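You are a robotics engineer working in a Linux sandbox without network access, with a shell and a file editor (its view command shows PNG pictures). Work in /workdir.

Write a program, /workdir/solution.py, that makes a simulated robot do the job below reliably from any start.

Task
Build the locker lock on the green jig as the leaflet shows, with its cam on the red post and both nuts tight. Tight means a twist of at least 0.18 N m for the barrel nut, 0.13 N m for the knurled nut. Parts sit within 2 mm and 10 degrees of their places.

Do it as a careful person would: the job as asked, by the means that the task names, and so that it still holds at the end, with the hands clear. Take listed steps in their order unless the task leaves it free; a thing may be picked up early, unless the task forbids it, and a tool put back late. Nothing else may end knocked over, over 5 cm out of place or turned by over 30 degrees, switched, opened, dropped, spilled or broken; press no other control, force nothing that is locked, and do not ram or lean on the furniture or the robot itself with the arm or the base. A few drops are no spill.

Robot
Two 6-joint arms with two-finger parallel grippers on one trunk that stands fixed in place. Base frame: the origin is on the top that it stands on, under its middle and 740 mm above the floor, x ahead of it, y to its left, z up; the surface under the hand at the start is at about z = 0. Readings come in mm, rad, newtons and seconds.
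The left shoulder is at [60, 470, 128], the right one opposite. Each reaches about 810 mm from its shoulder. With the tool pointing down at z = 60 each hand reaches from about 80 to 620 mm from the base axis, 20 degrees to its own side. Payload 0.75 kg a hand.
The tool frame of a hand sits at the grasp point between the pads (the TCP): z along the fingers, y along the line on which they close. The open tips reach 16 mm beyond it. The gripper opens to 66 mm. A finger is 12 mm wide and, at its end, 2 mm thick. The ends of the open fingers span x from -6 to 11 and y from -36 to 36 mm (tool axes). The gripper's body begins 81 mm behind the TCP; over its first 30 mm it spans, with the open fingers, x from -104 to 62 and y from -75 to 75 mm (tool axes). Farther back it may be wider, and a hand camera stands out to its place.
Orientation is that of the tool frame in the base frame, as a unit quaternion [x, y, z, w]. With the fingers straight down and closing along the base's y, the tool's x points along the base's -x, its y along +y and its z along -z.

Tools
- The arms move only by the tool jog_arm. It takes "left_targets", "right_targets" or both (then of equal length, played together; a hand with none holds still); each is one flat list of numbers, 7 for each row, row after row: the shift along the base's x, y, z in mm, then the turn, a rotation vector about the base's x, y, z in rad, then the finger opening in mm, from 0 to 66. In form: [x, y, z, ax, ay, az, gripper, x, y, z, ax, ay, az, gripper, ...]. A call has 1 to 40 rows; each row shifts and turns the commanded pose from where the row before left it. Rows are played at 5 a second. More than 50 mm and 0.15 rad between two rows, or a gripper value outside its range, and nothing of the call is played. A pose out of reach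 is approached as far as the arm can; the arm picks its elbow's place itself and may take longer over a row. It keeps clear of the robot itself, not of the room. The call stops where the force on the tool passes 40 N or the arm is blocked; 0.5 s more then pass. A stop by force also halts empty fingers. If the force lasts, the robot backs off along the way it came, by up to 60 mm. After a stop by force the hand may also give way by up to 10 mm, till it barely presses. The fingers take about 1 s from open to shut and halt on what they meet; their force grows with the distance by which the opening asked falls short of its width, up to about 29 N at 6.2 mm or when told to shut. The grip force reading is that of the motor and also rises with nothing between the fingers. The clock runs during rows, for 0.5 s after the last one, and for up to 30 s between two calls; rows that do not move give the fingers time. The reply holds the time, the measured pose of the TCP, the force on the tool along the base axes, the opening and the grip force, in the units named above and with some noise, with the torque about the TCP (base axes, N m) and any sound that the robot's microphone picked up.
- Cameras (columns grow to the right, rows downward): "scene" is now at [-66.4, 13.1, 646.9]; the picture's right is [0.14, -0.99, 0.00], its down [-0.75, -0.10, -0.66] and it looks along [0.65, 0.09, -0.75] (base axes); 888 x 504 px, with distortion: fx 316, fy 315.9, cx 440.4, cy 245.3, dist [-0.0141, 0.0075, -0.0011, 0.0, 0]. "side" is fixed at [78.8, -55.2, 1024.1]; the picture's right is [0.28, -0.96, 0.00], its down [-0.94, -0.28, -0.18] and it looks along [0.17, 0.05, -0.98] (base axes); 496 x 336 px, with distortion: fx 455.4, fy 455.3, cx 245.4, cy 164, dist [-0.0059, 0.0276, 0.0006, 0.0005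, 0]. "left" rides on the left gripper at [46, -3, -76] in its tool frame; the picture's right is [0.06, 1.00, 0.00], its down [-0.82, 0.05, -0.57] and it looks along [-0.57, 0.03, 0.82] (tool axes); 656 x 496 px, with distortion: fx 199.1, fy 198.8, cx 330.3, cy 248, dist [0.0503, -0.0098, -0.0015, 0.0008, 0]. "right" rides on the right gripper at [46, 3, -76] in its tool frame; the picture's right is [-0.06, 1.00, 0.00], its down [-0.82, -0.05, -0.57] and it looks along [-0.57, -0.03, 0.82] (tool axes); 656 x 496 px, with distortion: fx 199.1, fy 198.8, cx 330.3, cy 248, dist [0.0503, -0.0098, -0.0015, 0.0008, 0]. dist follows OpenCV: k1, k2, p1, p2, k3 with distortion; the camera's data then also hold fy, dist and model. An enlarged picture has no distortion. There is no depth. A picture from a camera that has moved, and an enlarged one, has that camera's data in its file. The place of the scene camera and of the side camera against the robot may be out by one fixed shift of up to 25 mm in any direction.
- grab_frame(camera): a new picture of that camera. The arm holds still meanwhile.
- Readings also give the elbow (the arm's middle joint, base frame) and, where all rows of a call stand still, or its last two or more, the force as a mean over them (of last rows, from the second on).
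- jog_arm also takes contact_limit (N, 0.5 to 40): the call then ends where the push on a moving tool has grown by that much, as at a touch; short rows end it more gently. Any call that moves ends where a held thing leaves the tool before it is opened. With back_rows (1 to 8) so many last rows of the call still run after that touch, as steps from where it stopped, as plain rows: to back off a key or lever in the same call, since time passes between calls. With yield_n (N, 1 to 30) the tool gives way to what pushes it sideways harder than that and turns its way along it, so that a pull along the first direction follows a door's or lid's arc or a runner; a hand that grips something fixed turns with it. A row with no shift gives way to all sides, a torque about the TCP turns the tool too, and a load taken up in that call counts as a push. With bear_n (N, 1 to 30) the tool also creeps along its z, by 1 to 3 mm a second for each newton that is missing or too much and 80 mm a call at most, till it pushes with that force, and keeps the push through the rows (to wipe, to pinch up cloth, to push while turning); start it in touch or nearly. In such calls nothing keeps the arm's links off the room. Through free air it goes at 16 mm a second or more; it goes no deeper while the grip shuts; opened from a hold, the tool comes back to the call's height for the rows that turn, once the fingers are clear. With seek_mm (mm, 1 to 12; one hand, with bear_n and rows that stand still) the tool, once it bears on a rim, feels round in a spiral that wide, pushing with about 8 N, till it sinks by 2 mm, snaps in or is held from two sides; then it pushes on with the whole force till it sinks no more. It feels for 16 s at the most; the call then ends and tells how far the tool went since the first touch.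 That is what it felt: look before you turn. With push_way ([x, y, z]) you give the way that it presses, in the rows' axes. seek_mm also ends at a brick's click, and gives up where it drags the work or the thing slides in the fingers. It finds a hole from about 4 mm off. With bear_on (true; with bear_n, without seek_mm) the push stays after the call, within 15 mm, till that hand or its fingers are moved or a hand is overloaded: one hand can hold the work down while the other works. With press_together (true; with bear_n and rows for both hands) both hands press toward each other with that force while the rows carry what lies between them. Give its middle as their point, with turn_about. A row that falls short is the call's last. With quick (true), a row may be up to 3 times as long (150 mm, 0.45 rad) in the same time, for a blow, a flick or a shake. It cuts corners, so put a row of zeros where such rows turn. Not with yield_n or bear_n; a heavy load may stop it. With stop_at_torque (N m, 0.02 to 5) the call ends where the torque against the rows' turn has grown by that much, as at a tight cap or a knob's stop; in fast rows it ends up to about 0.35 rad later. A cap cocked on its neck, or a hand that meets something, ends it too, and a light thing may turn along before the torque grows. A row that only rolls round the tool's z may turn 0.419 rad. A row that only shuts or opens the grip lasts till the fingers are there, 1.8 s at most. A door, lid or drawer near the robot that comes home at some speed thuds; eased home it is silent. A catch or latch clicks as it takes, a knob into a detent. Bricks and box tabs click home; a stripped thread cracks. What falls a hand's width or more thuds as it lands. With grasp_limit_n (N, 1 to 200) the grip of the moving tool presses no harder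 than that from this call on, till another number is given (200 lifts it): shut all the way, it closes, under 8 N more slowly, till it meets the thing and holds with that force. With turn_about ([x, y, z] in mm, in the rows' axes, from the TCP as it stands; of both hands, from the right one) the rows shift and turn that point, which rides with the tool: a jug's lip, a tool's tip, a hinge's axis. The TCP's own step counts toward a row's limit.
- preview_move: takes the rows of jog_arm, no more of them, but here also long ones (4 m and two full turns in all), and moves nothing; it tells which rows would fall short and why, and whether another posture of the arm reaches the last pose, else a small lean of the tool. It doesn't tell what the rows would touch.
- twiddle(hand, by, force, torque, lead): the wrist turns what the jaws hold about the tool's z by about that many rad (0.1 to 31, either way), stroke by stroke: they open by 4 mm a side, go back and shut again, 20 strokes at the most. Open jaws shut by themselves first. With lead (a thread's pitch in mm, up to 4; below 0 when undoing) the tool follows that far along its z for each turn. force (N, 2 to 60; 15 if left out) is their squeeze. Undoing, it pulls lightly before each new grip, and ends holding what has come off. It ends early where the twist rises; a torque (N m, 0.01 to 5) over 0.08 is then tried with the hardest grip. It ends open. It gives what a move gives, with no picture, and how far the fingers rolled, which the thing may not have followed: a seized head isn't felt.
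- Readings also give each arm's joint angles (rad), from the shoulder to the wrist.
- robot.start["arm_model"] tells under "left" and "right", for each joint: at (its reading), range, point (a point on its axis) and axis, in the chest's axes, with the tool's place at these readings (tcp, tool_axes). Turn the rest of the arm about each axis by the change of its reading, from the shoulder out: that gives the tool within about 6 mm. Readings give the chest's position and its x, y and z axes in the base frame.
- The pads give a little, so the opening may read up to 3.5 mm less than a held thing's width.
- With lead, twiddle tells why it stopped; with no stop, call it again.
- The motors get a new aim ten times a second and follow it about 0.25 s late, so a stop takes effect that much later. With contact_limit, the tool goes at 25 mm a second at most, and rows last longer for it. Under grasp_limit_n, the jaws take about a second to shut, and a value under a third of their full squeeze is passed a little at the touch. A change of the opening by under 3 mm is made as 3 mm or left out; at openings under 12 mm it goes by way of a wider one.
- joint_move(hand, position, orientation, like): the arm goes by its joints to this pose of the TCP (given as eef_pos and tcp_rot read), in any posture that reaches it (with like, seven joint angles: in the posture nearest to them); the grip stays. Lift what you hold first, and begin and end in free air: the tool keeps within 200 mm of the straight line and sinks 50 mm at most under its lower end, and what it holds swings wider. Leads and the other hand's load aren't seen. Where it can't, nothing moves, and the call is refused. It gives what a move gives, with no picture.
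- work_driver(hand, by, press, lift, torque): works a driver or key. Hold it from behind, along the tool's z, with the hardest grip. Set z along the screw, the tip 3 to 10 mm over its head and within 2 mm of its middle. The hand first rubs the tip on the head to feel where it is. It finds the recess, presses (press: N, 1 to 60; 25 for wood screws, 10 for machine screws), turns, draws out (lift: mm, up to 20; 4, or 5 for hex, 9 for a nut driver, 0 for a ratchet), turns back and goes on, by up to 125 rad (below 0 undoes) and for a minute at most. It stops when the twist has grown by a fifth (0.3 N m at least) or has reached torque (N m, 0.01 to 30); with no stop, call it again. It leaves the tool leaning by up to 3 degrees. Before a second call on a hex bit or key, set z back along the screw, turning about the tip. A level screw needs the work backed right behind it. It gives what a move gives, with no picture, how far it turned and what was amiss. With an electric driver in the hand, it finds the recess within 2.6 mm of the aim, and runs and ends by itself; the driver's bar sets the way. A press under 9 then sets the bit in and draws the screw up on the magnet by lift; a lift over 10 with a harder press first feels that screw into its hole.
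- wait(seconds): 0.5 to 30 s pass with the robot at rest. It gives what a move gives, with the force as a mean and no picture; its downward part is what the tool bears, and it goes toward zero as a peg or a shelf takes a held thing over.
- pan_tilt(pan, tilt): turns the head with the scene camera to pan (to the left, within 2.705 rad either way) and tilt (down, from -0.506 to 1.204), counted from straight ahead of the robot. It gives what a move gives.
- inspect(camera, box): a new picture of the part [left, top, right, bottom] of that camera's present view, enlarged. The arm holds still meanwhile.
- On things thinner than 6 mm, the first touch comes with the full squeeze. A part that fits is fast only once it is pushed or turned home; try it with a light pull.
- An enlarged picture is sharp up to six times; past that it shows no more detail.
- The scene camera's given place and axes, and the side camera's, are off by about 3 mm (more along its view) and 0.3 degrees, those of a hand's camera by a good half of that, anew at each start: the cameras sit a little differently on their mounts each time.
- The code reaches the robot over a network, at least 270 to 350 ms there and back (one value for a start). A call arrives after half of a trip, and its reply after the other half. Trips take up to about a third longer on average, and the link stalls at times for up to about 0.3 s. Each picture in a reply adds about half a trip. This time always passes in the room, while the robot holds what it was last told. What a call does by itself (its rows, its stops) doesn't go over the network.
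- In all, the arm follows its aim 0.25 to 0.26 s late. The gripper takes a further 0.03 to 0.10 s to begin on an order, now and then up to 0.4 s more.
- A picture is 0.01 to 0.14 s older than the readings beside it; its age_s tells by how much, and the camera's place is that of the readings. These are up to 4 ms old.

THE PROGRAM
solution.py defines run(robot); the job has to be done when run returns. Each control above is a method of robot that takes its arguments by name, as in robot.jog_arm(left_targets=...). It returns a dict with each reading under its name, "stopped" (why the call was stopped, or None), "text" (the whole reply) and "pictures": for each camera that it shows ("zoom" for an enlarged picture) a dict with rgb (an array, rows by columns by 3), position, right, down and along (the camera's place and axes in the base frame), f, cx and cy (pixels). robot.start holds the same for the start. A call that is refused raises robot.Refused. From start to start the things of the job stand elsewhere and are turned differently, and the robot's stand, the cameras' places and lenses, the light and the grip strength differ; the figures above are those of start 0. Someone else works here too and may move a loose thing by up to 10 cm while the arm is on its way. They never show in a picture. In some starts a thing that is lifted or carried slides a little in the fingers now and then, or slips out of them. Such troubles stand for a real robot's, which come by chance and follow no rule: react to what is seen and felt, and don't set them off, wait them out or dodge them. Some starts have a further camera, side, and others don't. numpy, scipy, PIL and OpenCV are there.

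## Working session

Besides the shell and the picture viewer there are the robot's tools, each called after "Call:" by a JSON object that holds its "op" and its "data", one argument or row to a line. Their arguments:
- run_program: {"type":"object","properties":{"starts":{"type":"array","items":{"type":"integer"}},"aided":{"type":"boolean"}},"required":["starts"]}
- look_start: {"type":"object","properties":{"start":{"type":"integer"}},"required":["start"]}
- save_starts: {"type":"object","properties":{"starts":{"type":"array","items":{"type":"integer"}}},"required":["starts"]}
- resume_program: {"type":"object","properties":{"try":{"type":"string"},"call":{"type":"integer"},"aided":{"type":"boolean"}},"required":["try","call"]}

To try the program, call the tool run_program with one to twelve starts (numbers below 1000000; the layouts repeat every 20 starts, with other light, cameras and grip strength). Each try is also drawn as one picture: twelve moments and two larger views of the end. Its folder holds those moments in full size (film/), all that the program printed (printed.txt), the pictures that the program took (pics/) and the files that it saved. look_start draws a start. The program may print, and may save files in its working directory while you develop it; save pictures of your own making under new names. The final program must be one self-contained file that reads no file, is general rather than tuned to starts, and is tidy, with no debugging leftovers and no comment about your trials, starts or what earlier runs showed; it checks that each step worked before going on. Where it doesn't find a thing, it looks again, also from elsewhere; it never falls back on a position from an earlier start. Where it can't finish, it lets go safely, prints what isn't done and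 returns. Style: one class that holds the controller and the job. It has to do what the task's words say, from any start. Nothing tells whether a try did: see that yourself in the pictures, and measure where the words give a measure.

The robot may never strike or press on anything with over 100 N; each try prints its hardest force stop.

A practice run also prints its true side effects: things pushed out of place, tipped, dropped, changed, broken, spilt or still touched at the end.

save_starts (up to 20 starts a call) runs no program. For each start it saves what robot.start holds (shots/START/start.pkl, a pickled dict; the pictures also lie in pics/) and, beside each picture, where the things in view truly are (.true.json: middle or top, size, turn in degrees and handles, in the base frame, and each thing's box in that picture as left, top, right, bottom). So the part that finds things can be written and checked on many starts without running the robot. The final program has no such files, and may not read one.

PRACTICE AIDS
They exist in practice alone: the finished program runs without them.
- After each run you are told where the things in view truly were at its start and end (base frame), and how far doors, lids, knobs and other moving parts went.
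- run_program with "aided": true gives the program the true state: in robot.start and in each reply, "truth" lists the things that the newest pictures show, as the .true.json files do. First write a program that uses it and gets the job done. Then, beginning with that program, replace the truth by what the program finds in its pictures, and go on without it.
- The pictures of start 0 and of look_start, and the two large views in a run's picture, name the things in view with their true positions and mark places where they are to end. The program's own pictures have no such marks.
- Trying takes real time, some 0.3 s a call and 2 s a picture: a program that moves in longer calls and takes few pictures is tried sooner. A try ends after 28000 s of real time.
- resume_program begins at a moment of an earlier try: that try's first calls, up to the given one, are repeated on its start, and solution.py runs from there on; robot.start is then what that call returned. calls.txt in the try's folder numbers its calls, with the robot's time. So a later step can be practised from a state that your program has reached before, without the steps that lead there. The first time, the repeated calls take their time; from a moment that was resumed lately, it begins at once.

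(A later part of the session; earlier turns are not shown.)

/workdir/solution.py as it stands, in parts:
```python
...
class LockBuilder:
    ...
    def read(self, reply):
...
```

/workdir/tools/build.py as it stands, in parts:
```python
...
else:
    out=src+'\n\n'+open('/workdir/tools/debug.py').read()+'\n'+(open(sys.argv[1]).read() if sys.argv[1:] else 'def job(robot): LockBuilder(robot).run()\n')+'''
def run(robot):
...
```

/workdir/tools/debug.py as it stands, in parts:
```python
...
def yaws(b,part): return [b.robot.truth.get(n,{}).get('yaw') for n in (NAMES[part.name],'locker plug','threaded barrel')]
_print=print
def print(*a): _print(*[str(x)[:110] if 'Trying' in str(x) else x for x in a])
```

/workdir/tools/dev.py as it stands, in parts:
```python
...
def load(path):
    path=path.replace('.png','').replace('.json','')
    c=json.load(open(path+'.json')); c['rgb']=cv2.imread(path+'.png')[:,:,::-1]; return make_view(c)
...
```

Call:
{"op": "run_program", "data": {
  "starts": [0,1,2,3,4,5,9,12],
  "aided": true
}}

```text
start 0: the program crashed; ended at 7 s after 2 calls; force stops 0; side effects: none; picture: runs/020_start0/film.png
truly, at the start (base frame, mm): locker plug middle [173.0, 222.0, 17.0], turned -6.0 degrees; threaded barrel middle [219.0, 237.0, 9.0], turned 173.0 degrees; door plate middle [337.0, 238.0, 21.0], turned -112.0 degrees; large washer middle [277.0, -140.0, 20.0], turned -80.0 degrees; drive washer middle [287.0, -194.0, 20.0], turned -80.0 degrees; locking cam middle [315.0, -245.0, 21.0], turned -80.0 degrees; barrel nut middle [420.0, -125.0, 4.0], turned -144.0 degrees; knurled nut middle [421.0, -323.0, 5.0], turned -96.0 degrees; washer board middle [312.0, -190.0, 10.0], turned -80.0 degrees; leaflet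 middle [594.0, -98.0, 133.0], turned -82.0 degrees; locker parts board middle [363.0, 228.0, 10.0], turned -112.0 degrees
truly, at the end (base frame, mm): locker plug middle [173.0, 222.0, 17.0], turned -6.0 degrees; threaded barrel middle [219.0, 237.0, 9.0], turned 173.0 degrees; door plate middle [337.0, 238.0, 21.0], turned -112.0 degrees; large washer middle [277.0, -140.0, 20.0], turned -80.0 degrees; drive washer middle [287.0, -194.0, 20.0], turned -80.0 degrees; locking cam middle [315.0, -245.0, 21.0], turned -80.0 degrees; barrel nut middle [420.0, -125.0, 4.0], turned -144.0 degrees; knurled nut middle [421.0, -323.0, 5.0], turned -96.0 degrees; washer board middle [312.0, -190.0, 10.0], turned -80.0 degrees; leaflet middle [594.0, -98.0, 133.0], turned -82.0 degrees; locker parts board middle [363.0, 228.0, 10.0], turned -112.0 degrees; sealed carton middle [670.0, 424.0, 98.0], turned -99.0 degrees; sealed carton middle [670.0, 430.0, 33.0], turned -94.0 degrees
joints, 200, (285, 285)), goal, 5), 30))
    ~~~~~~~~~~~^^^^^^^^^^^^^^^^^^^^^^^^^^^^^^^^^^^^^^^^^^^^^^^^^^^^^^^^^^^^^^^^^^^^^^^^^^^^^^^^^^^^^^^^^^^^
  File "solution.py", line 828, in follow
    dbg('  glide', len(aims), d6(gap(self.tool(arm, path[-1]), self.tool(arm))), (arm.bias * 1000).round())  #D
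    ~~~^^^^^^^^^^^^^^^^^^^^^^^^^^^^^^^^^^^^^^^^^^^^^^^^^^^^^^^^^^^^^^^^^^^^^^^^^^^^^^^^^^^^^^^^^^^^^^^^^^^^
  File "solution.py", line 1582, in dbg
    print(f'[{SPY[0].n if SPY else 0}]',*[f'{x:.2f}' if isinstance(x,(float,np.floating)) else x for x in a],file=_log,flush=True)
    ~~~~~^^^^^^^^^^^^^^^^^^^^^^^^^^^^^^^^^^^^^^^^^^^^^^^^^^^^^^^^^^^^^^^^^^^^^^^^^^^^^^^^^^^^^^^^^^^^^^^^^^^^^^^^^^^^^^^^^^^^^^^^^
TypeError: print() got an unexpected keyword argument 'file'

During handling of the above exception, another exception occurred:

Traceback (most recent call last):
  File "solution.py", line 1623, in run
    import traceback; dbg(traceback.format_exc()); print(traceback.format_exc()[-500:])
                      ~~~^^^^^^^^^^^^^^^^^^^^^^^^
  File "solution.py", line 1582, in dbg
    print(f'[{SPY[0].n if SPY else 0}]',*[f'{x:.2f}' if isinstance(x,(float,np.floating)) else x for x in a],file=_log,flush=True)
    ~~~~~^^^^^^^^^^^^^^^^^^^^^^^^^^^^^^^^^^^^^^^^^^^^^^^^^^^^^^^^^^^^^^^^^^^^^^^^^^^^^^^^^^^^^^^^^^^^^^^^^^^^^^^^^^^^^^^^^^^^^^^^^
TypeError: print() got an unexpected keyword argument 'file'

During handling of the above exception, another exception occurred:

Traceback (most recent call last):
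  File "solution.py", line 1624, in run
    finally: robot.save()
             ~~~~~~~~~~^^
  File "solution.py", line 1604, in save
    def save(s): pickle.dump(s.log,open('log.pkl','wb')); dbg('calls',s.n,'real',round(time.time()-s.t0),'in robot',round(s.real))
                                                          ~~~^^^^^^^^^^^^^^^^^^^^^^^^^^^^^^^^^^^^^^^^^^^^^^^^^^^^^^^^^^^^^^^^^^^^^
  File "solution.py", line 1582, in dbg
    print(f'[{SPY[0].n if SPY else 0}]',*[f'{x:.2f}' if isinstance(x,(float,np.floating)) else x for x in a],file=_log,flush=True)
    ~~~~~^^^^^^^^^^^^^^^^^^^^^^^^^^^^^^^^^^^^^^^^^^^^^^^^^^^^^^^^^^^^^^^^^^^^^^^^^^^^^^^^^^^^^^^^^^^^^^^^^^^^^^^^^^^^^^^^^^^^^^^^^
TypeError: print() got an unexpected keyword argument 'file'

start 1: the program crashed; ended at 5 s after 2 calls; force stops 0; side effects: none; picture: runs/020_start1/film.png
truly, at the start (base frame, mm): locker plug middle [236.0, 18.0, 25.0], turned 93.0 degrees; threaded barrel middle [101.0, 151.0, 9.0], turned 30.0 degrees; door plate middle [196.0, 226.0, 21.0], turned -89.0 degrees; large washer middle [158.0, -158.0, 20.0], turned -106.0 degrees; drive washer middle [143.0, -211.0, 20.0], turned -106.0 degrees; locking cam middle [146.0, -269.0, 21.0], turned -106.0 degrees; barrel nut middle [345.0, 162.0, 4.0], turned 103.0 degrees; knurled nut middle [200.0, -36.0, 13.0], turned 121.0 degrees; leaflet middle [507.0, 51.0, 133.0], turned -84.0 degrees; locker parts board middle [224.0, 227.0, 10.0], turned -89.0 degrees; sealed carton middle [570.0, 424.0, 98.0], turned -99.0 degrees; washer board middle [168.0, -218.0, 10.0], turned -106.0 degrees; sealed carton middle [570.0, 430.0, 33.0], turned -94.0 degrees
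truly, at the end (base frame, mm): locker plug middle [236.0, 18.0, 25.0], turned 93.0 degrees; threaded barrel middle [101.0, 151.0, 9.0], turned 30.0 degrees; door plate middle [196.0, 226.0, 21.0], turned -89.0 degrees; large washer middle [158.0, -158.0, 20.0], turned -106.0 degrees; drive washer middle [143.0, -211.0, 20.0], turned -106.0 degrees; locking cam middle [146.0, -269.0, 21.0], turned -106.0 degrees; barrel nut middle [345.0, 162.0, 4.0], turned 103.0 degrees; knurled nut middle [200.0, -36.0, 13.0], turned 121.0 degrees; leaflet middle [507.0, 51.0, 133.0], turned -84.0 degrees; sealed carton middle [570.0, 424.0, 98.0], turned -99.0 degrees; sealed carton middle [570.0, 430.0, 33.0], turned -94.0 degrees; locker parts board middle [224.0, 227.0, 10.0], turned -89.0 degrees; washer board middle [168.0, -218.0, 10.0], turned -106.0 degrees
joints, 200, (285, 285)), goal, 5), 30))
    ~~~~~~~~~~~^^^^^^^^^^^^^^^^^^^^^^^^^^^^^^^^^^^^^^^^^^^^^^^^^^^^^^^^^^^^^^^^^^^^^^^^^^^^^^^^^^^^^^^^^^^^
  File "solution.py", line 828, in follow
    dbg('  glide', len(aims), d6(gap(self.tool(arm, path[-1]), self.tool(arm))), (arm.bias * 1000).round())  #D
    ~~~^^^^^^^^^^^^^^^^^^^^^^^^^^^^^^^^^^^^^^^^^^^^^^^^^^^^^^^^^^^^^^^^^^^^^^^^^^^^^^^^^^^^^^^^^^^^^^^^^^^^
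  File "solution.py", line 1582, in dbg
    print(f'[{SPY[0].n if SPY else 0}]',*[f'{x:.2f}' if isinstance(x,(float,np.floating)) else x for x in a],file=_log,flush=True)
    ~~~~~^^^^^^^^^^^^^^^^^^^^^^^^^^^^^^^^^^^^^^^^^^^^^^^^^^^^^^^^^^^^^^^^^^^^^^^^^^^^^^^^^^^^^^^^^^^^^^^^^^^^^^^^^^^^^^^^^^^^^^^^^
TypeError: print() got an unexpected keyword argument 'file'

During handling of the above exception, another exception occurred:

Traceback (most recent call last):
  File "solution.py", line 1623, in run
    import traceback; dbg(traceback.format_exc()); print(traceback.format_exc()[-500:])
                      ~~~^^^^^^^^^^^^^^^^^^^^^^^^
  File "solution.py", line 1582, in dbg
    print(f'[{SPY[0].n if SPY else 0}]',*[f'{x:.2f}' if isinstance(x,(float,np.floating)) else x for x in a],file=_log,flush=True)
    ~~~~~^^^^^^^^^^^^^^^^^^^^^^^^^^^^^^^^^^^^^^^^^^^^^^^^^^^^^^^^^^^^^^^^^^^^^^^^^^^^^^^^^^^^^^^^^^^^^^^^^^^^^^^^^^^^^^^^^^^^^^^^^
TypeError: print() got an unexpected keyword argument 'file'

During handling of the above exception, another exception occurred:

Traceback (most recent call last):
  File "solution.py", line 1624, in run
    finally: robot.save()
             ~~~~~~~~~~^^
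  File "solution.py", line 1604, in save
    def save(s): pickle.dump(s.log,open('log.pkl','wb')); dbg('calls',s.n,'real',round(time.time()-s.t0),'in robot',round(s.real))
                                                          ~~~^^^^^^^^^^^^^^^^^^^^^^^^^^^^^^^^^^^^^^^^^^^^^^^^^^^^^^^^^^^^^^^^^^^^^
  File "solution.py", line 1582, in dbg
    print(f'[{SPY[0].n if SPY else 0}]',*[f'{x:.2f}' if isinstance(x,(float,np.floating)) else x for x in a],file=_log,flush=True)
    ~~~~~^^^^^^^^^^^^^^^^^^^^^^^^^^^^^^^^^^^^^^^^^^^^^^^^^^^^^^^^^^^^^^^^^^^^^^^^^^^^^^^^^^^^^^^^^^^^^^^^^^^^^^^^^^^^^^^^^^^^^^^^^
TypeError: print() got an unexpected keyword argument 'file'

start 2: the program crashed; ended at 6 s after 2 calls; force stops 0; side effects: none; picture: runs/020_start2/film.png
truly, at the start (base frame, mm): locker plug middle [274.0, 178.0, 27.0], turned -89.0 degrees; threaded barrel middle [333.0, 132.0, 9.0], turned -1.0 degrees; door plate middle [190.0, 248.0, 21.0], turned -88.0 degrees; large washer middle [297.0, -84.0, 20.0], turned -83.0 degrees; drive washer middle [304.0, -139.0, 20.0], turned -83.0 degrees; locking cam middle [329.0, -191.0, 21.0], turned -83.0 degrees; barrel nut middle [161.0, -293.0, 4.0], turned -121.0 degrees; knurled nut middle [143.0, 10.0, 5.0], turned -113.0 degrees; washer board middle [329.0, -136.0, 10.0], turned -83.0 degrees; leaflet middle [515.0, -16.0, 133.0], turned -88.0 degrees; locker parts board middle [218.0, 249.0, 10.0], turned -88.0 degrees
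truly, at the end (base frame, mm): locker plug middle [274.0, 178.0, 27.0], turned -89.0 degrees; threaded barrel middle [333.0, 132.0, 9.0], turned -1.0 degrees; door plate middle [190.0, 248.0, 21.0], turned -88.0 degrees; large washer middle [297.0, -84.0, 20.0], turned -83.0 degrees; drive washer middle [304.0, -139.0, 20.0], turned -83.0 degrees; locking cam middle [329.0, -191.0, 21.0], turned -83.0 degrees; barrel nut middle [161.0, -293.0, 4.0], turned -121.0 degrees; knurled nut middle [143.0, 10.0, 5.0], turned -113.0 degrees; washer board middle [329.0, -136.0, 10.0], turned -83.0 degrees; leaflet middle [515.0, -16.0, 133.0], turned -88.0 degrees; sealed carton middle [620.0, 474.0, 98.0], turned -99.0 degrees; locker parts board middle [218.0, 249.0, 10.0], turned -88.0 degrees; sealed carton middle [620.0, 480.0, 33.0], turned -94.0 degrees
joints, 200, (285, 285)), goal, 5), 30))
    ~~~~~~~~~~~^^^^^^^^^^^^^^^^^^^^^^^^^^^^^^^^^^^^^^^^^^^^^^^^^^^^^^^^^^^^^^^^^^^^^^^^^^^^^^^^^^^^^^^^^^^^
  File "solution.py", line 828, in follow
    dbg('  glide', len(aims), d6(gap(self.tool(arm, path[-1]), self.tool(arm))), (arm.bias * 1000).round())  #D
    ~~~^^^^^^^^^^^^^^^^^^^^^^^^^^^^^^^^^^^^^^^^^^^^^^^^^^^^^^^^^^^^^^^^^^^^^^^^^^^^^^^^^^^^^^^^^^^^^^^^^^^^
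  File "solution.py", line 1582, in dbg
    print(f'[{SPY[0].n if SPY else 0}]',*[f'{x:.2f}' if isinstance(x,(float,np.floating)) else x for x in a],file=_log,flush=True)
    ~~~~~^^^^^^^^^^^^^^^^^^^^^^^^^^^^^^^^^^^^^^^^^^^^^^^^^^^^^^^^^^^^^^^^^^^^^^^^^^^^^^^^^^^^^^^^^^^^^^^^^^^^^^^^^^^^^^^^^^^^^^^^^
TypeError: print() got an unexpected keyword argument 'file'

During handling of the above exception, another exception occurred:

Traceback (most recent call last):
  File "solution.py", line 1623, in run
    import traceback; dbg(traceback.format_exc()); print(traceback.format_exc()[-500:])
                      ~~~^^^^^^^^^^^^^^^^^^^^^^^^
  File "solution.py", line 1582, in dbg
    print(f'[{SPY[0].n if SPY else 0}]',*[f'{x:.2f}' if isinstance(x,(float,np.floating)) else x for x in a],file=_log,flush=True)
    ~~~~~^^^^^^^^^^^^^^^^^^^^^^^^^^^^^^^^^^^^^^^^^^^^^^^^^^^^^^^^^^^^^^^^^^^^^^^^^^^^^^^^^^^^^^^^^^^^^^^^^^^^^^^^^^^^^^^^^^^^^^^^^
TypeError: print() got an unexpected keyword argument 'file'

During handling of the above exception, another exception occurred:

Traceback (most recent call last):
  File "solution.py", line 1624, in run
    finally: robot.save()
             ~~~~~~~~~~^^
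  File "solution.py", line 1604, in save
    def save(s): pickle.dump(s.log,open('log.pkl','wb')); dbg('calls',s.n,'real',round(time.time()-s.t0),'in robot',round(s.real))
                                                          ~~~^^^^^^^^^^^^^^^^^^^^^^^^^^^^^^^^^^^^^^^^^^^^^^^^^^^^^^^^^^^^^^^^^^^^^
  File "solution.py", line 1582, in dbg
    print(f'[{SPY[0].n if SPY else 0}]',*[f'{x:.2f}' if isinstance(x,(float,np.floating)) else x for x in a],file=_log,flush=True)
    ~~~~~^^^^^^^^^^^^^^^^^^^^^^^^^^^^^^^^^^^^^^^^^^^^^^^^^^^^^^^^^^^^^^^^^^^^^^^^^^^^^^^^^^^^^^^^^^^^^^^^^^^^^^^^^^^^^^^^^^^^^^^^^
TypeError: print() got an unexpected keyword argument 'file'

start 3: the program crashed; ended at 6 s after 2 calls; force stops 0; side effects: none; picture: runs/020_start3/film.png
truly, at the start (base frame, mm): locker plug middle [249.0, 88.0, 8.0], turned 179.0 degrees; threaded barrel middle [420.0, 270.0, 9.0], turned -11.0 degrees; door plate middle [180.0, 202.0, 21.0], turned -87.0 degrees; large washer middle [273.0, -172.0, 20.0], turned -111.0 degrees; drive washer middle [253.0, -224.0, 20.0], turned -111.0 degrees; locking cam middle [251.0, -282.0, 21.0], turned -111.0 degrees; barrel nut middle [353.0, -48.0, 4.0], turned 154.0 degrees; knurled nut middle [271.0, 33.0, 15.0], turned 148.0 degrees; washer board middle [277.0, -233.0, 10.0], turned -111.0 degrees; leaflet middle [517.0, -72.0, 133.0], turned -94.0 degrees; locker parts board middle [208.0, 203.0, 10.0], turned -87.0 degrees; sealed carton middle [570.0, 424.0, 98.0], turned -99.0 degrees; sealed carton middle [570.0, -460.0, 33.0], turned -86.0 degrees
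truly, at the end (base frame, mm): locker plug middle [249.0, 88.0, 8.0], turned 179.0 degrees; threaded barrel middle [420.0, 270.0, 9.0], turned -11.0 degrees; door plate middle [180.0, 202.0, 21.0], turned -87.0 degrees; large washer middle [273.0, -172.0, 20.0], turned -111.0 degrees; drive washer middle [253.0, -224.0, 20.0], turned -111.0 degrees; locking cam middle [251.0, -282.0, 21.0], turned -111.0 degrees; barrel nut middle [353.0, -48.0, 4.0], turned 154.0 degrees; knurled nut middle [271.0, 33.0, 15.0], turned 148.0 degrees; washer board middle [277.0, -233.0, 10.0], turned -111.0 degrees; sealed carton middle [570.0, 424.0, 98.0], turned -99.0 degrees; leaflet middle [517.0, -72.0, 133.0], turned -94.0 degrees; sealed carton middle [570.0, 430.0, 33.0], turned -94.0 degrees; locker parts board middle [208.0, 203.0, 10.0], turned -87.0 degrees; sealed carton middle [570.0, -460.0, 33.0], turned -86.0 degrees
joints, 200, (285, 285)), goal, 5), 30))
    ~~~~~~~~~~~^^^^^^^^^^^^^^^^^^^^^^^^^^^^^^^^^^^^^^^^^^^^^^^^^^^^^^^^^^^^^^^^^^^^^^^^^^^^^^^^^^^^^^^^^^^^
  File "solution.py", line 828, in follow
    dbg('  glide', len(aims), d6(gap(self.tool(arm, path[-1]), self.tool(arm))), (arm.bias * 1000).round())  #D
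    ~~~^^^^^^^^^^^^^^^^^^^^^^^^^^^^^^^^^^^^^^^^^^^^^^^^^^^^^^^^^^^^^^^^^^^^^^^^^^^^^^^^^^^^^^^^^^^^^^^^^^^^
  File "solution.py", line 1582, in dbg
    print(f'[{SPY[0].n if SPY else 0}]',*[f'{x:.2f}' if isinstance(x,(float,np.floating)) else x for x in a],file=_log,flush=True)
    ~~~~~^^^^^^^^^^^^^^^^^^^^^^^^^^^^^^^^^^^^^^^^^^^^^^^^^^^^^^^^^^^^^^^^^^^^^^^^^^^^^^^^^^^^^^^^^^^^^^^^^^^^^^^^^^^^^^^^^^^^^^^^^
TypeError: print() got an unexpected keyword argument 'file'

During handling of the above exception, another exception occurred:

Traceback (most recent call last):
  File "solution.py", line 1623, in run
    import traceback; dbg(traceback.format_exc()); print(traceback.format_exc()[-500:])
                      ~~~^^^^^^^^^^^^^^^^^^^^^^^^
  File "solution.py", line 1582, in dbg
    print(f'[{SPY[0].n if SPY else 0}]',*[f'{x:.2f}' if isinstance(x,(float,np.floating)) else x for x in a],file=_log,flush=True)
    ~~~~~^^^^^^^^^^^^^^^^^^^^^^^^^^^^^^^^^^^^^^^^^^^^^^^^^^^^^^^^^^^^^^^^^^^^^^^^^^^^^^^^^^^^^^^^^^^^^^^^^^^^^^^^^^^^^^^^^^^^^^^^^
TypeError: print() got an unexpected keyword argument 'file'

During handling of the above exception, another exception occurred:

Traceback (most recent call last):
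  File "solution.py", line 1624, in run
    finally: robot.save()
             ~~~~~~~~~~^^
  File "solution.py", line 1604, in save
    def save(s): pickle.dump(s.log,open('log.pkl','wb')); dbg('calls',s.n,'real',round(time.time()-s.t0),'in robot',round(s.real))
                                                          ~~~^^^^^^^^^^^^^^^^^^^^^^^^^^^^^^^^^^^^^^^^^^^^^^^^^^^^^^^^^^^^^^^^^^^^^
  File "solution.py", line 1582, in dbg
    print(f'[{SPY[0].n if SPY else 0}]',*[f'{x:.2f}' if isinstance(x,(float,np.floating)) else x for x in a],file=_log,flush=True)
    ~~~~~^^^^^^^^^^^^^^^^^^^^^^^^^^^^^^^^^^^^^^^^^^^^^^^^^^^^^^^^^^^^^^^^^^^^^^^^^^^^^^^^^^^^^^^^^^^^^^^^^^^^^^^^^^^^^^^^^^^^^^^^^
TypeError: print() got an unexpected keyword argument 'file'

start 4: the program crashed; ended at 5 s after 2 calls; force stops 0; side effects: none; picture: runs/020_start4/film.png
truly, at the start (base frame, mm): locker plug middle [16.0, 181.0, 17.0], turned 164.0 degrees; threaded barrel middle [80.0, 347.0, 15.0], turned -20.0 degrees; door plate middle [91.0, 253.0, 21.0], turned -93.0 degrees; large washer middle [110.0, -120.0, 20.0], turned -90.0 degrees; drive washer middle [110.0, -175.0, 20.0], turned -90.0 degrees; locking cam middle [128.0, -230.0, 21.0], turned -90.0 degrees; barrel nut middle [188.0, -49.0, 4.0], turned -29.0 degrees; knurled nut middle [-18.0, -135.0, 5.0], turned -27.0 degrees; sealed carton middle [470.0, -410.0, 33.0], turned -86.0 degrees; sealed carton middle [470.0, -725.0, 33.0], turned -94.0 degrees; sealed carton middle [470.0, 474.0, 98.0], turned -99.0 degrees; leaflet middle [353.0, 105.0, 133.0], turned -94.0 degrees; locker parts board middle [119.0, 251.0, 10.0], turned -93.0 degrees; sealed carton middle [470.0, 480.0, 33.0],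 turned -94.0 degrees; washer board middle [136.0, -175.0, 10.0], turned -90.0 degrees
truly, at the end (base frame, mm): locker plug middle [16.0, 181.0, 17.0], turned 164.0 degrees; threaded barrel middle [80.0, 347.0, 15.0], turned -20.0 degrees; door plate middle [91.0, 253.0, 21.0], turned -93.0 degrees; large washer middle [110.0, -120.0, 20.0], turned -90.0 degrees; drive washer middle [110.0, -175.0, 20.0], turned -90.0 degrees; locking cam middle [128.0, -230.0, 21.0], turned -90.0 degrees; barrel nut middle [188.0, -49.0, 4.0], turned -29.0 degrees; knurled nut middle [-18.0, -135.0, 5.0], turned -27.0 degrees; sealed carton middle [470.0, 474.0, 98.0], turned -99.0 degrees; sealed carton middle [470.0, 480.0, 33.0], turned -94.0 degrees; sealed carton middle [470.0, -410.0, 33.0], turned -86.0 degrees; sealed carton middle [470.0, -725.0, 33.0], turned -94.0 degrees; locker parts board middle [119.0, 251.0, 10.0], turned -93.0 degrees; leaflet middle [353.0, 105.0, 133.0], turned -94.0 degrees; washer board middle [136.0, -175.0, 10.0], turned -90.0 degrees
joints, 200, (285, 285)), goal, 5), 30))
    ~~~~~~~~~~~^^^^^^^^^^^^^^^^^^^^^^^^^^^^^^^^^^^^^^^^^^^^^^^^^^^^^^^^^^^^^^^^^^^^^^^^^^^^^^^^^^^^^^^^^^^^
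  File "solution.py", line 828, in follow
    dbg('  glide', len(aims), d6(gap(self.tool(arm, path[-1]), self.tool(arm))), (arm.bias * 1000).round())  #D
    ~~~^^^^^^^^^^^^^^^^^^^^^^^^^^^^^^^^^^^^^^^^^^^^^^^^^^^^^^^^^^^^^^^^^^^^^^^^^^^^^^^^^^^^^^^^^^^^^^^^^^^^
  File "solution.py", line 1582, in dbg
    print(f'[{SPY[0].n if SPY else 0}]',*[f'{x:.2f}' if isinstance(x,(float,np.floating)) else x for x in a],file=_log,flush=True)
    ~~~~~^^^^^^^^^^^^^^^^^^^^^^^^^^^^^^^^^^^^^^^^^^^^^^^^^^^^^^^^^^^^^^^^^^^^^^^^^^^^^^^^^^^^^^^^^^^^^^^^^^^^^^^^^^^^^^^^^^^^^^^^^
TypeError: print() got an unexpected keyword argument 'file'

During handling of the above exception, another exception occurred:

Traceback (most recent call last):
  File "solution.py", line 1623, in run
    import traceback; dbg(traceback.format_exc()); print(traceback.format_exc()[-500:])
                      ~~~^^^^^^^^^^^^^^^^^^^^^^^^
  File "solution.py", line 1582, in dbg
    print(f'[{SPY[0].n if SPY else 0}]',*[f'{x:.2f}' if isinstance(x,(float,np.floating)) else x for x in a],file=_log,flush=True)
    ~~~~~^^^^^^^^^^^^^^^^^^^^^^^^^^^^^^^^^^^^^^^^^^^^^^^^^^^^^^^^^^^^^^^^^^^^^^^^^^^^^^^^^^^^^^^^^^^^^^^^^^^^^^^^^^^^^^^^^^^^^^^^^
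TypeError: print() got an unexpected keyword argument 'file'

During handling of the above exception, another exception occurred:

Traceback (most recent call last):
  File "solution.py", line 1624, in run
    finally: robot.save()
             ~~~~~~~~~~^^
  File "solution.py", line 1604, in save
    def save(s): pickle.dump(s.log,open('log.pkl','wb')); dbg('calls',s.n,'real',round(time.time()-s.t0),'in robot',round(s.real))
                                                          ~~~^^^^^^^^^^^^^^^^^^^^^^^^^^^^^^^^^^^^^^^^^^^^^^^^^^^^^^^^^^^^^^^^^^^^^
  File "solution.py", line 1582, in dbg
    print(f'[{SPY[0].n if SPY else 0}]',*[f'{x:.2f}' if isinstance(x,(float,np.floating)) else x for x in a],file=_log,flush=True)
    ~~~~~^^^^^^^^^^^^^^^^^^^^^^^^^^^^^^^^^^^^^^^^^^^^^^^^^^^^^^^^^^^^^^^^^^^^^^^^^^^^^^^^^^^^^^^^^^^^^^^^^^^^^^^^^^^^^^^^^^^^^^^^^
TypeError: print() got an unexpected keyword argument 'file'

start 5: the program crashed; ended at 8 s after 2 calls; force stops 0; side effects: none; picture: runs/020_start5/film.png
truly, at the start (base frame, mm): locker plug middle [214.0, 135.0, 27.0], turned 72.0 degrees; threaded barrel middle [190.0, 356.0, 9.0], turned -141.0 degrees; door plate middle [151.0, 161.0, 21.0], turned -90.0 degrees; large washer middle [179.0, -179.0, 20.0], turned -93.0 degrees; drive washer middle [176.0, -234.0, 20.0], turned -93.0 degrees; locking cam middle [191.0, -290.0, 21.0], turned -93.0 degrees; barrel nut middle [247.0, -115.0, 4.0], turned 87.0 degrees; knurled nut middle [-9.0, -120.0, 5.0], turned -150.0 degrees; leaflet middle [430.0, 77.0, 133.0], turned -101.0 degrees; washer board middle [202.0, -236.0, 10.0], turned -93.0 degrees; locker parts board middle [179.0, 161.0, 10.0], turned -90.0 degrees; sealed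 carton middle [520.0, -460.0, 33.0], turned -86.0 degrees; sealed carton middle [520.0, 424.0, 98.0], turned -99.0 degrees
truly, at the end (base frame, mm): locker plug middle [214.0, 135.0, 27.0], turned 72.0 degrees; threaded barrel middle [190.0, 356.0, 9.0], turned -141.0 degrees; door plate middle [151.0, 161.0, 21.0], turned -90.0 degrees; large washer middle [179.0, -179.0, 20.0], turned -93.0 degrees; drive washer middle [176.0, -234.0, 20.0], turned -93.0 degrees; locking cam middle [191.0, -290.0, 21.0], turned -93.0 degrees; barrel nut middle [247.0, -115.0, 4.0], turned 87.0 degrees; knurled nut middle [-9.0, -120.0, 5.0], turned -150.0 degrees; sealed carton middle [520.0, 424.0, 98.0], turned -99.0 degrees; sealed carton middle [520.0, 430.0, 33.0], turned -94.0 degrees; washer board middle [202.0, -236.0, 10.0], turned -93.0 degrees; leaflet middle [430.0, 77.0, 133.0], turned -101.0 degrees; sealed carton middle [520.0, -460.0, 33.0], turned -86.0 degrees; locker parts board middle [179.0, 161.0, 10.0], turned -90.0 degrees
joints, 200, (285, 285)), goal, 5), 30))
    ~~~~~~~~~~~^^^^^^^^^^^^^^^^^^^^^^^^^^^^^^^^^^^^^^^^^^^^^^^^^^^^^^^^^^^^^^^^^^^^^^^^^^^^^^^^^^^^^^^^^^^^
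  File "solution.py", line 828, in follow
    dbg('  glide', len(aims), d6(gap(self.tool(arm, path[-1]), self.tool(arm))), (arm.bias * 1000).round())  #D
    ~~~^^^^^^^^^^^^^^^^^^^^^^^^^^^^^^^^^^^^^^^^^^^^^^^^^^^^^^^^^^^^^^^^^^^^^^^^^^^^^^^^^^^^^^^^^^^^^^^^^^^^
  File "solution.py", line 1582, in dbg
    print(f'[{SPY[0].n if SPY else 0}]',*[f'{x:.2f}' if isinstance(x,(float,np.floating)) else x for x in a],file=_log,flush=True)
    ~~~~~^^^^^^^^^^^^^^^^^^^^^^^^^^^^^^^^^^^^^^^^^^^^^^^^^^^^^^^^^^^^^^^^^^^^^^^^^^^^^^^^^^^^^^^^^^^^^^^^^^^^^^^^^^^^^^^^^^^^^^^^^
TypeError: print() got an unexpected keyword argument 'file'

During handling of the above exception, another exception occurred:

Traceback (most recent call last):
  File "solution.py", line 1623, in run
    import traceback; dbg(traceback.format_exc()); print(traceback.format_exc()[-500:])
                      ~~~^^^^^^^^^^^^^^^^^^^^^^^^
  File "solution.py", line 1582, in dbg
    print(f'[{SPY[0].n if SPY else 0}]',*[f'{x:.2f}' if isinstance(x,(float,np.floating)) else x for x in a],file=_log,flush=True)
    ~~~~~^^^^^^^^^^^^^^^^^^^^^^^^^^^^^^^^^^^^^^^^^^^^^^^^^^^^^^^^^^^^^^^^^^^^^^^^^^^^^^^^^^^^^^^^^^^^^^^^^^^^^^^^^^^^^^^^^^^^^^^^^
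TypeError: print() got an unexpected keyword argument 'file'

During handling of the above exception, another exception occurred:

Traceback (most recent call last):
  File "solution.py", line 1624, in run
    finally: robot.save()
             ~~~~~~~~~~^^
  File "solution.py", line 1604, in save
    def save(s): pickle.dump(s.log,open('log.pkl','wb')); dbg('calls',s.n,'real',round(time.time()-s.t0),'in robot',round(s.real))
                                                          ~~~^^^^^^^^^^^^^^^^^^^^^^^^^^^^^^^^^^^^^^^^^^^^^^^^^^^^^^^^^^^^^^^^^^^^^
  File "solution.py", line 1582, in dbg
    print(f'[{SPY[0].n if SPY else 0}]',*[f'{x:.2f}' if isinstance(x,(float,np.floating)) else x for x in a],file=_log,flush=True)
    ~~~~~^^^^^^^^^^^^^^^^^^^^^^^^^^^^^^^^^^^^^^^^^^^^^^^^^^^^^^^^^^^^^^^^^^^^^^^^^^^^^^^^^^^^^^^^^^^^^^^^^^^^^^^^^^^^^^^^^^^^^^^^^
TypeError: print() got an unexpected keyword argument 'file'

start 9: the program crashed; ended at 6 s after 2 calls; force stops 0; side effects: none; picture: runs/020_start9/film.png
truly, at the start (base frame, mm): locker plug middle [208.0, 322.0, 8.0], turned 67.0 degrees; threaded barrel middle [283.0, 45.0, 15.0], turned -128.0 degrees; door plate middle [242.0, 200.0, 21.0], turned -54.0 degrees; large washer middle [119.0, -116.0, 20.0], turned -104.0 degrees; drive washer middle [105.0, -169.0, 20.0], turned -104.0 degrees; locking cam middle [110.0, -227.0, 21.0], turned -104.0 degrees; barrel nut middle [128.0, -168.0, 14.0], turned 136.0 degrees; knurled nut middle [298.0, -382.0, 5.0], turned -83.0 degrees; leaflet middle [493.0, -96.0, 133.0], turned -93.0 degrees; locker parts board middle [265.0, 216.0, 10.0], turned -54.0 degrees; washer board middle [130.0, -175.0, 10.0], turned -104.0 degrees; sealed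 carton middle [570.0, 424.0, 98.0], turned -99.0 degrees; sealed carton middle [570.0, 430.0, 33.0], turned -94.0 degrees
truly, at the end (base frame, mm): locker plug middle [208.0, 322.0, 8.0], turned 67.0 degrees; threaded barrel middle [283.0, 45.0, 15.0], turned -128.0 degrees; door plate middle [242.0, 200.0, 21.0], turned -54.0 degrees; large washer middle [119.0, -116.0, 20.0], turned -104.0 degrees; drive washer middle [105.0, -169.0, 20.0], turned -104.0 degrees; locking cam middle [110.0, -227.0, 21.0], turned -104.0 degrees; barrel nut middle [128.0, -168.0, 14.0], turned 136.0 degrees; knurled nut middle [298.0, -382.0, 5.0], turned -83.0 degrees; leaflet middle [493.0, -96.0, 133.0], turned -93.0 degrees; sealed carton middle [570.0, 424.0, 98.0], turned -99.0 degrees; sealed carton middle [570.0, 430.0, 33.0], turned -94.0 degrees; washer board middle [130.0, -175.0, 10.0], turned -104.0 degrees; locker parts board middle [265.0, 216.0, 10.0], turned -54.0 degrees
joints, 200, (285, 285)), goal, 5), 30))
    ~~~~~~~~~~~^^^^^^^^^^^^^^^^^^^^^^^^^^^^^^^^^^^^^^^^^^^^^^^^^^^^^^^^^^^^^^^^^^^^^^^^^^^^^^^^^^^^^^^^^^^^
  File "solution.py", line 828, in follow
    dbg('  glide', len(aims), d6(gap(self.tool(arm, path[-1]), self.tool(arm))), (arm.bias * 1000).round())  #D
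    ~~~^^^^^^^^^^^^^^^^^^^^^^^^^^^^^^^^^^^^^^^^^^^^^^^^^^^^^^^^^^^^^^^^^^^^^^^^^^^^^^^^^^^^^^^^^^^^^^^^^^^^
  File "solution.py", line 1582, in dbg
    print(f'[{SPY[0].n if SPY else 0}]',*[f'{x:.2f}' if isinstance(x,(float,np.floating)) else x for x in a],file=_log,flush=True)
    ~~~~~^^^^^^^^^^^^^^^^^^^^^^^^^^^^^^^^^^^^^^^^^^^^^^^^^^^^^^^^^^^^^^^^^^^^^^^^^^^^^^^^^^^^^^^^^^^^^^^^^^^^^^^^^^^^^^^^^^^^^^^^^
TypeError: print() got an unexpected keyword argument 'file'

During handling of the above exception, another exception occurred:

Traceback (most recent call last):
  File "solution.py", line 1623, in run
    import traceback; dbg(traceback.format_exc()); print(traceback.format_exc()[-500:])
                      ~~~^^^^^^^^^^^^^^^^^^^^^^^^
  File "solution.py", line 1582, in dbg
    print(f'[{SPY[0].n if SPY else 0}]',*[f'{x:.2f}' if isinstance(x,(float,np.floating)) else x for x in a],file=_log,flush=True)
    ~~~~~^^^^^^^^^^^^^^^^^^^^^^^^^^^^^^^^^^^^^^^^^^^^^^^^^^^^^^^^^^^^^^^^^^^^^^^^^^^^^^^^^^^^^^^^^^^^^^^^^^^^^^^^^^^^^^^^^^^^^^^^^
TypeError: print() got an unexpected keyword argument 'file'

During handling of the above exception, another exception occurred:

Traceback (most recent call last):
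  File "solution.py", line 1624, in run
    finally: robot.save()
             ~~~~~~~~~~^^
  File "solution.py", line 1604, in save
    def save(s): pickle.dump(s.log,open('log.pkl','wb')); dbg('calls',s.n,'real',round(time.time()-s.t0),'in robot',round(s.real))
                                                          ~~~^^^^^^^^^^^^^^^^^^^^^^^^^^^^^^^^^^^^^^^^^^^^^^^^^^^^^^^^^^^^^^^^^^^^^
  File "solution.py", line 1582, in dbg
    print(f'[{SPY[0].n if SPY else 0}]',*[f'{x:.2f}' if isinstance(x,(float,np.floating)) else x for x in a],file=_log,flush=True)
    ~~~~~^^^^^^^^^^^^^^^^^^^^^^^^^^^^^^^^^^^^^^^^^^^^^^^^^^^^^^^^^^^^^^^^^^^^^^^^^^^^^^^^^^^^^^^^^^^^^^^^^^^^^^^^^^^^^^^^^^^^^^^^^
TypeError: print() got an unexpected keyword argument 'file'

start 12: the program crashed; ended at 5 s after 2 calls; force stops 0; side effects: none; picture: runs/020_start12/film.png
truly, at the start (base frame, mm): locker plug middle [227.0, 200.0, 17.0], turned 42.0 degrees; threaded barrel middle [166.0, 340.0, 14.0], turned -13.0 degrees; door plate middle [72.0, 281.0, 21.0], turned -119.0 degrees; large washer middle [99.0, -83.0, 20.0], turned -97.0 degrees; drive washer middle [93.0, -138.0, 20.0], turned -97.0 degrees; locking cam middle [105.0, -195.0, 21.0], turned -97.0 degrees; barrel nut middle [-5.0, -166.0, 4.0], turned -57.0 degrees; knurled nut middle [72.0, -334.0, 5.0], turned -86.0 degrees; sealed carton middle [470.0, -410.0, 33.0], turned -86.0 degrees; sealed carton middle [470.0, 474.0, 98.0], turned -99.0 degrees; sealed carton middle [470.0, 480.0, 33.0], turned -94.0 degrees; sealed carton middle [470.0, -725.0, 33.0], turned -94.0 degrees; leaflet middle [403.0, 55.0, 133.0], turned -93.0 degrees; locker parts board middle [97.0, 268.0, 10.0], turned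 -119.0 degrees
truly, at the end (base frame, mm): locker plug middle [227.0, 200.0, 17.0], turned 42.0 degrees; threaded barrel middle [166.0, 340.0, 14.0], turned -13.0 degrees; door plate middle [72.0, 281.0, 21.0], turned -119.0 degrees; large washer middle [99.0, -83.0, 20.0], turned -97.0 degrees; drive washer middle [93.0, -138.0, 20.0], turned -97.0 degrees; locking cam middle [105.0, -195.0, 21.0], turned -97.0 degrees; barrel nut middle [-5.0, -166.0, 4.0], turned -57.0 degrees; knurled nut middle [72.0, -334.0, 5.0], turned -86.0 degrees; sealed carton middle [470.0, 474.0, 98.0], turned -99.0 degrees; sealed carton middle [470.0, 480.0, 33.0], turned -94.0 degrees; sealed carton middle [470.0, -410.0, 33.0], turned -86.0 degrees; sealed carton middle [470.0, -725.0, 33.0], turned -94.0 degrees; locker parts board middle [97.0, 268.0, 10.0], turned -119.0 degrees; leaflet middle [403.0, 55.0, 133.0], turned -93.0 degrees
joints, 200, (285, 285)), goal, 5), 30))
    ~~~~~~~~~~~^^^^^^^^^^^^^^^^^^^^^^^^^^^^^^^^^^^^^^^^^^^^^^^^^^^^^^^^^^^^^^^^^^^^^^^^^^^^^^^^^^^^^^^^^^^^
  File "solution.py", line 828, in follow
    dbg('  glide', len(aims), d6(gap(self.tool(arm, path[-1]), self.tool(arm))), (arm.bias * 1000).round())  #D
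    ~~~^^^^^^^^^^^^^^^^^^^^^^^^^^^^^^^^^^^^^^^^^^^^^^^^^^^^^^^^^^^^^^^^^^^^^^^^^^^^^^^^^^^^^^^^^^^^^^^^^^^^
  File "solution.py", line 1582, in dbg
    print(f'[{SPY[0].n if SPY else 0}]',*[f'{x:.2f}' if isinstance(x,(float,np.floating)) else x for x in a],file=_log,flush=True)
    ~~~~~^^^^^^^^^^^^^^^^^^^^^^^^^^^^^^^^^^^^^^^^^^^^^^^^^^^^^^^^^^^^^^^^^^^^^^^^^^^^^^^^^^^^^^^^^^^^^^^^^^^^^^^^^^^^^^^^^^^^^^^^^
TypeError: print() got an unexpected keyword argument 'file'

During handling of the above exception, another exception occurred:

Traceback (most recent call last):
  File "solution.py", line 1623, in run
    import traceback; dbg(traceback.format_exc()); print(traceback.format_exc()[-500:])
                      ~~~^^^^^^^^^^^^^^^^^^^^^^^^
  File "solution.py", line 1582, in dbg
    print(f'[{SPY[0].n if SPY else 0}]',*[f'{x:.2f}' if isinstance(x,(float,np.floating)) else x for x in a],file=_log,flush=True)
    ~~~~~^^^^^^^^^^^^^^^^^^^^^^^^^^^^^^^^^^^^^^^^^^^^^^^^^^^^^^^^^^^^^^^^^^^^^^^^^^^^^^^^^^^^^^^^^^^^^^^^^^^^^^^^^^^^^^^^^^^^^^^^^
TypeError: print() got an unexpected keyword argument 'file'

During handling of the above exception, another exception occurred:

Traceback (most recent call last):
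  File "solution.py", line 1624, in run
    finally: robot.save()
             ~~~~~~~~~~^^
  File "solution.py", line 1604, in save
    def save(s): pickle.dump(s.log,open('log.pkl','wb')); dbg('calls',s.n,'real',round(time.time()-s.t0),'in robot',round(s.real))
                                                          ~~~^^^^^^^^^^^^^^^^^^^^^^^^^^^^^^^^^^^^^^^^^^^^^^^^^^^^^^^^^^^^^^^^^^^^^
  File "solution.py", line 1582, in dbg
    print(f'[{SPY[0].n if SPY else 0}]',*[f'{x:.2f}' if isinstance(x,(float,np.floating)) else x for x in a],file=_log,flush=True)
    ~~~~~^^^^^^^^^^^^^^^^^^^^^^^^^^^^^^^^^^^^^^^^^^^^^^^^^^^^^^^^^^^^^^^^^^^^^^^^^^^^^^^^^^^^^^^^^^^^^^^^^^^^^^^^^^^^^^^^^^^^^^^^^
TypeError: print() got an unexpected keyword argument 'file'
```

```bash
cd /workdir; rm -rf runs/020_*; python - <<'E'
s=open('tools/debug.py').read()
s=s[:s.index('_print=print')]
open('tools/debug.py','w').write(s)
s=open('tools/build.py').read()
s=s.replace("print(traceback.format_exc()[-500:])","print('END:',traceback.format_exc().splitlines()[-1][:150])")
s+='''
import os,tempfile,pickle,runpy
if len(sys.argv)==1 or sys.argv[1]=='final':
    os.chdir(tempfile.mkdtemp())
    class R:
        start=pickle.load(open('/workdir/shots/0/start.pkl','rb')); n=0
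        class Refused(Exception): pass
        def __getattr__(s,n):
            def f(**k):
                R.n+=1
                if R.n>5: raise KeyboardInterrupt('smoke ok')
                return {'stopped':None,'text':'',**R.start}
            return f
    try: runpy.run_path('/workdir/solution.py')['run'](R())
    except KeyboardInterrupt as e: print(e)
'''
open('tools/build.py','w').write(s)
E
python tools/build.py
```

```text
1622 lines
END: KeyboardInterrupt: smoke ok
```

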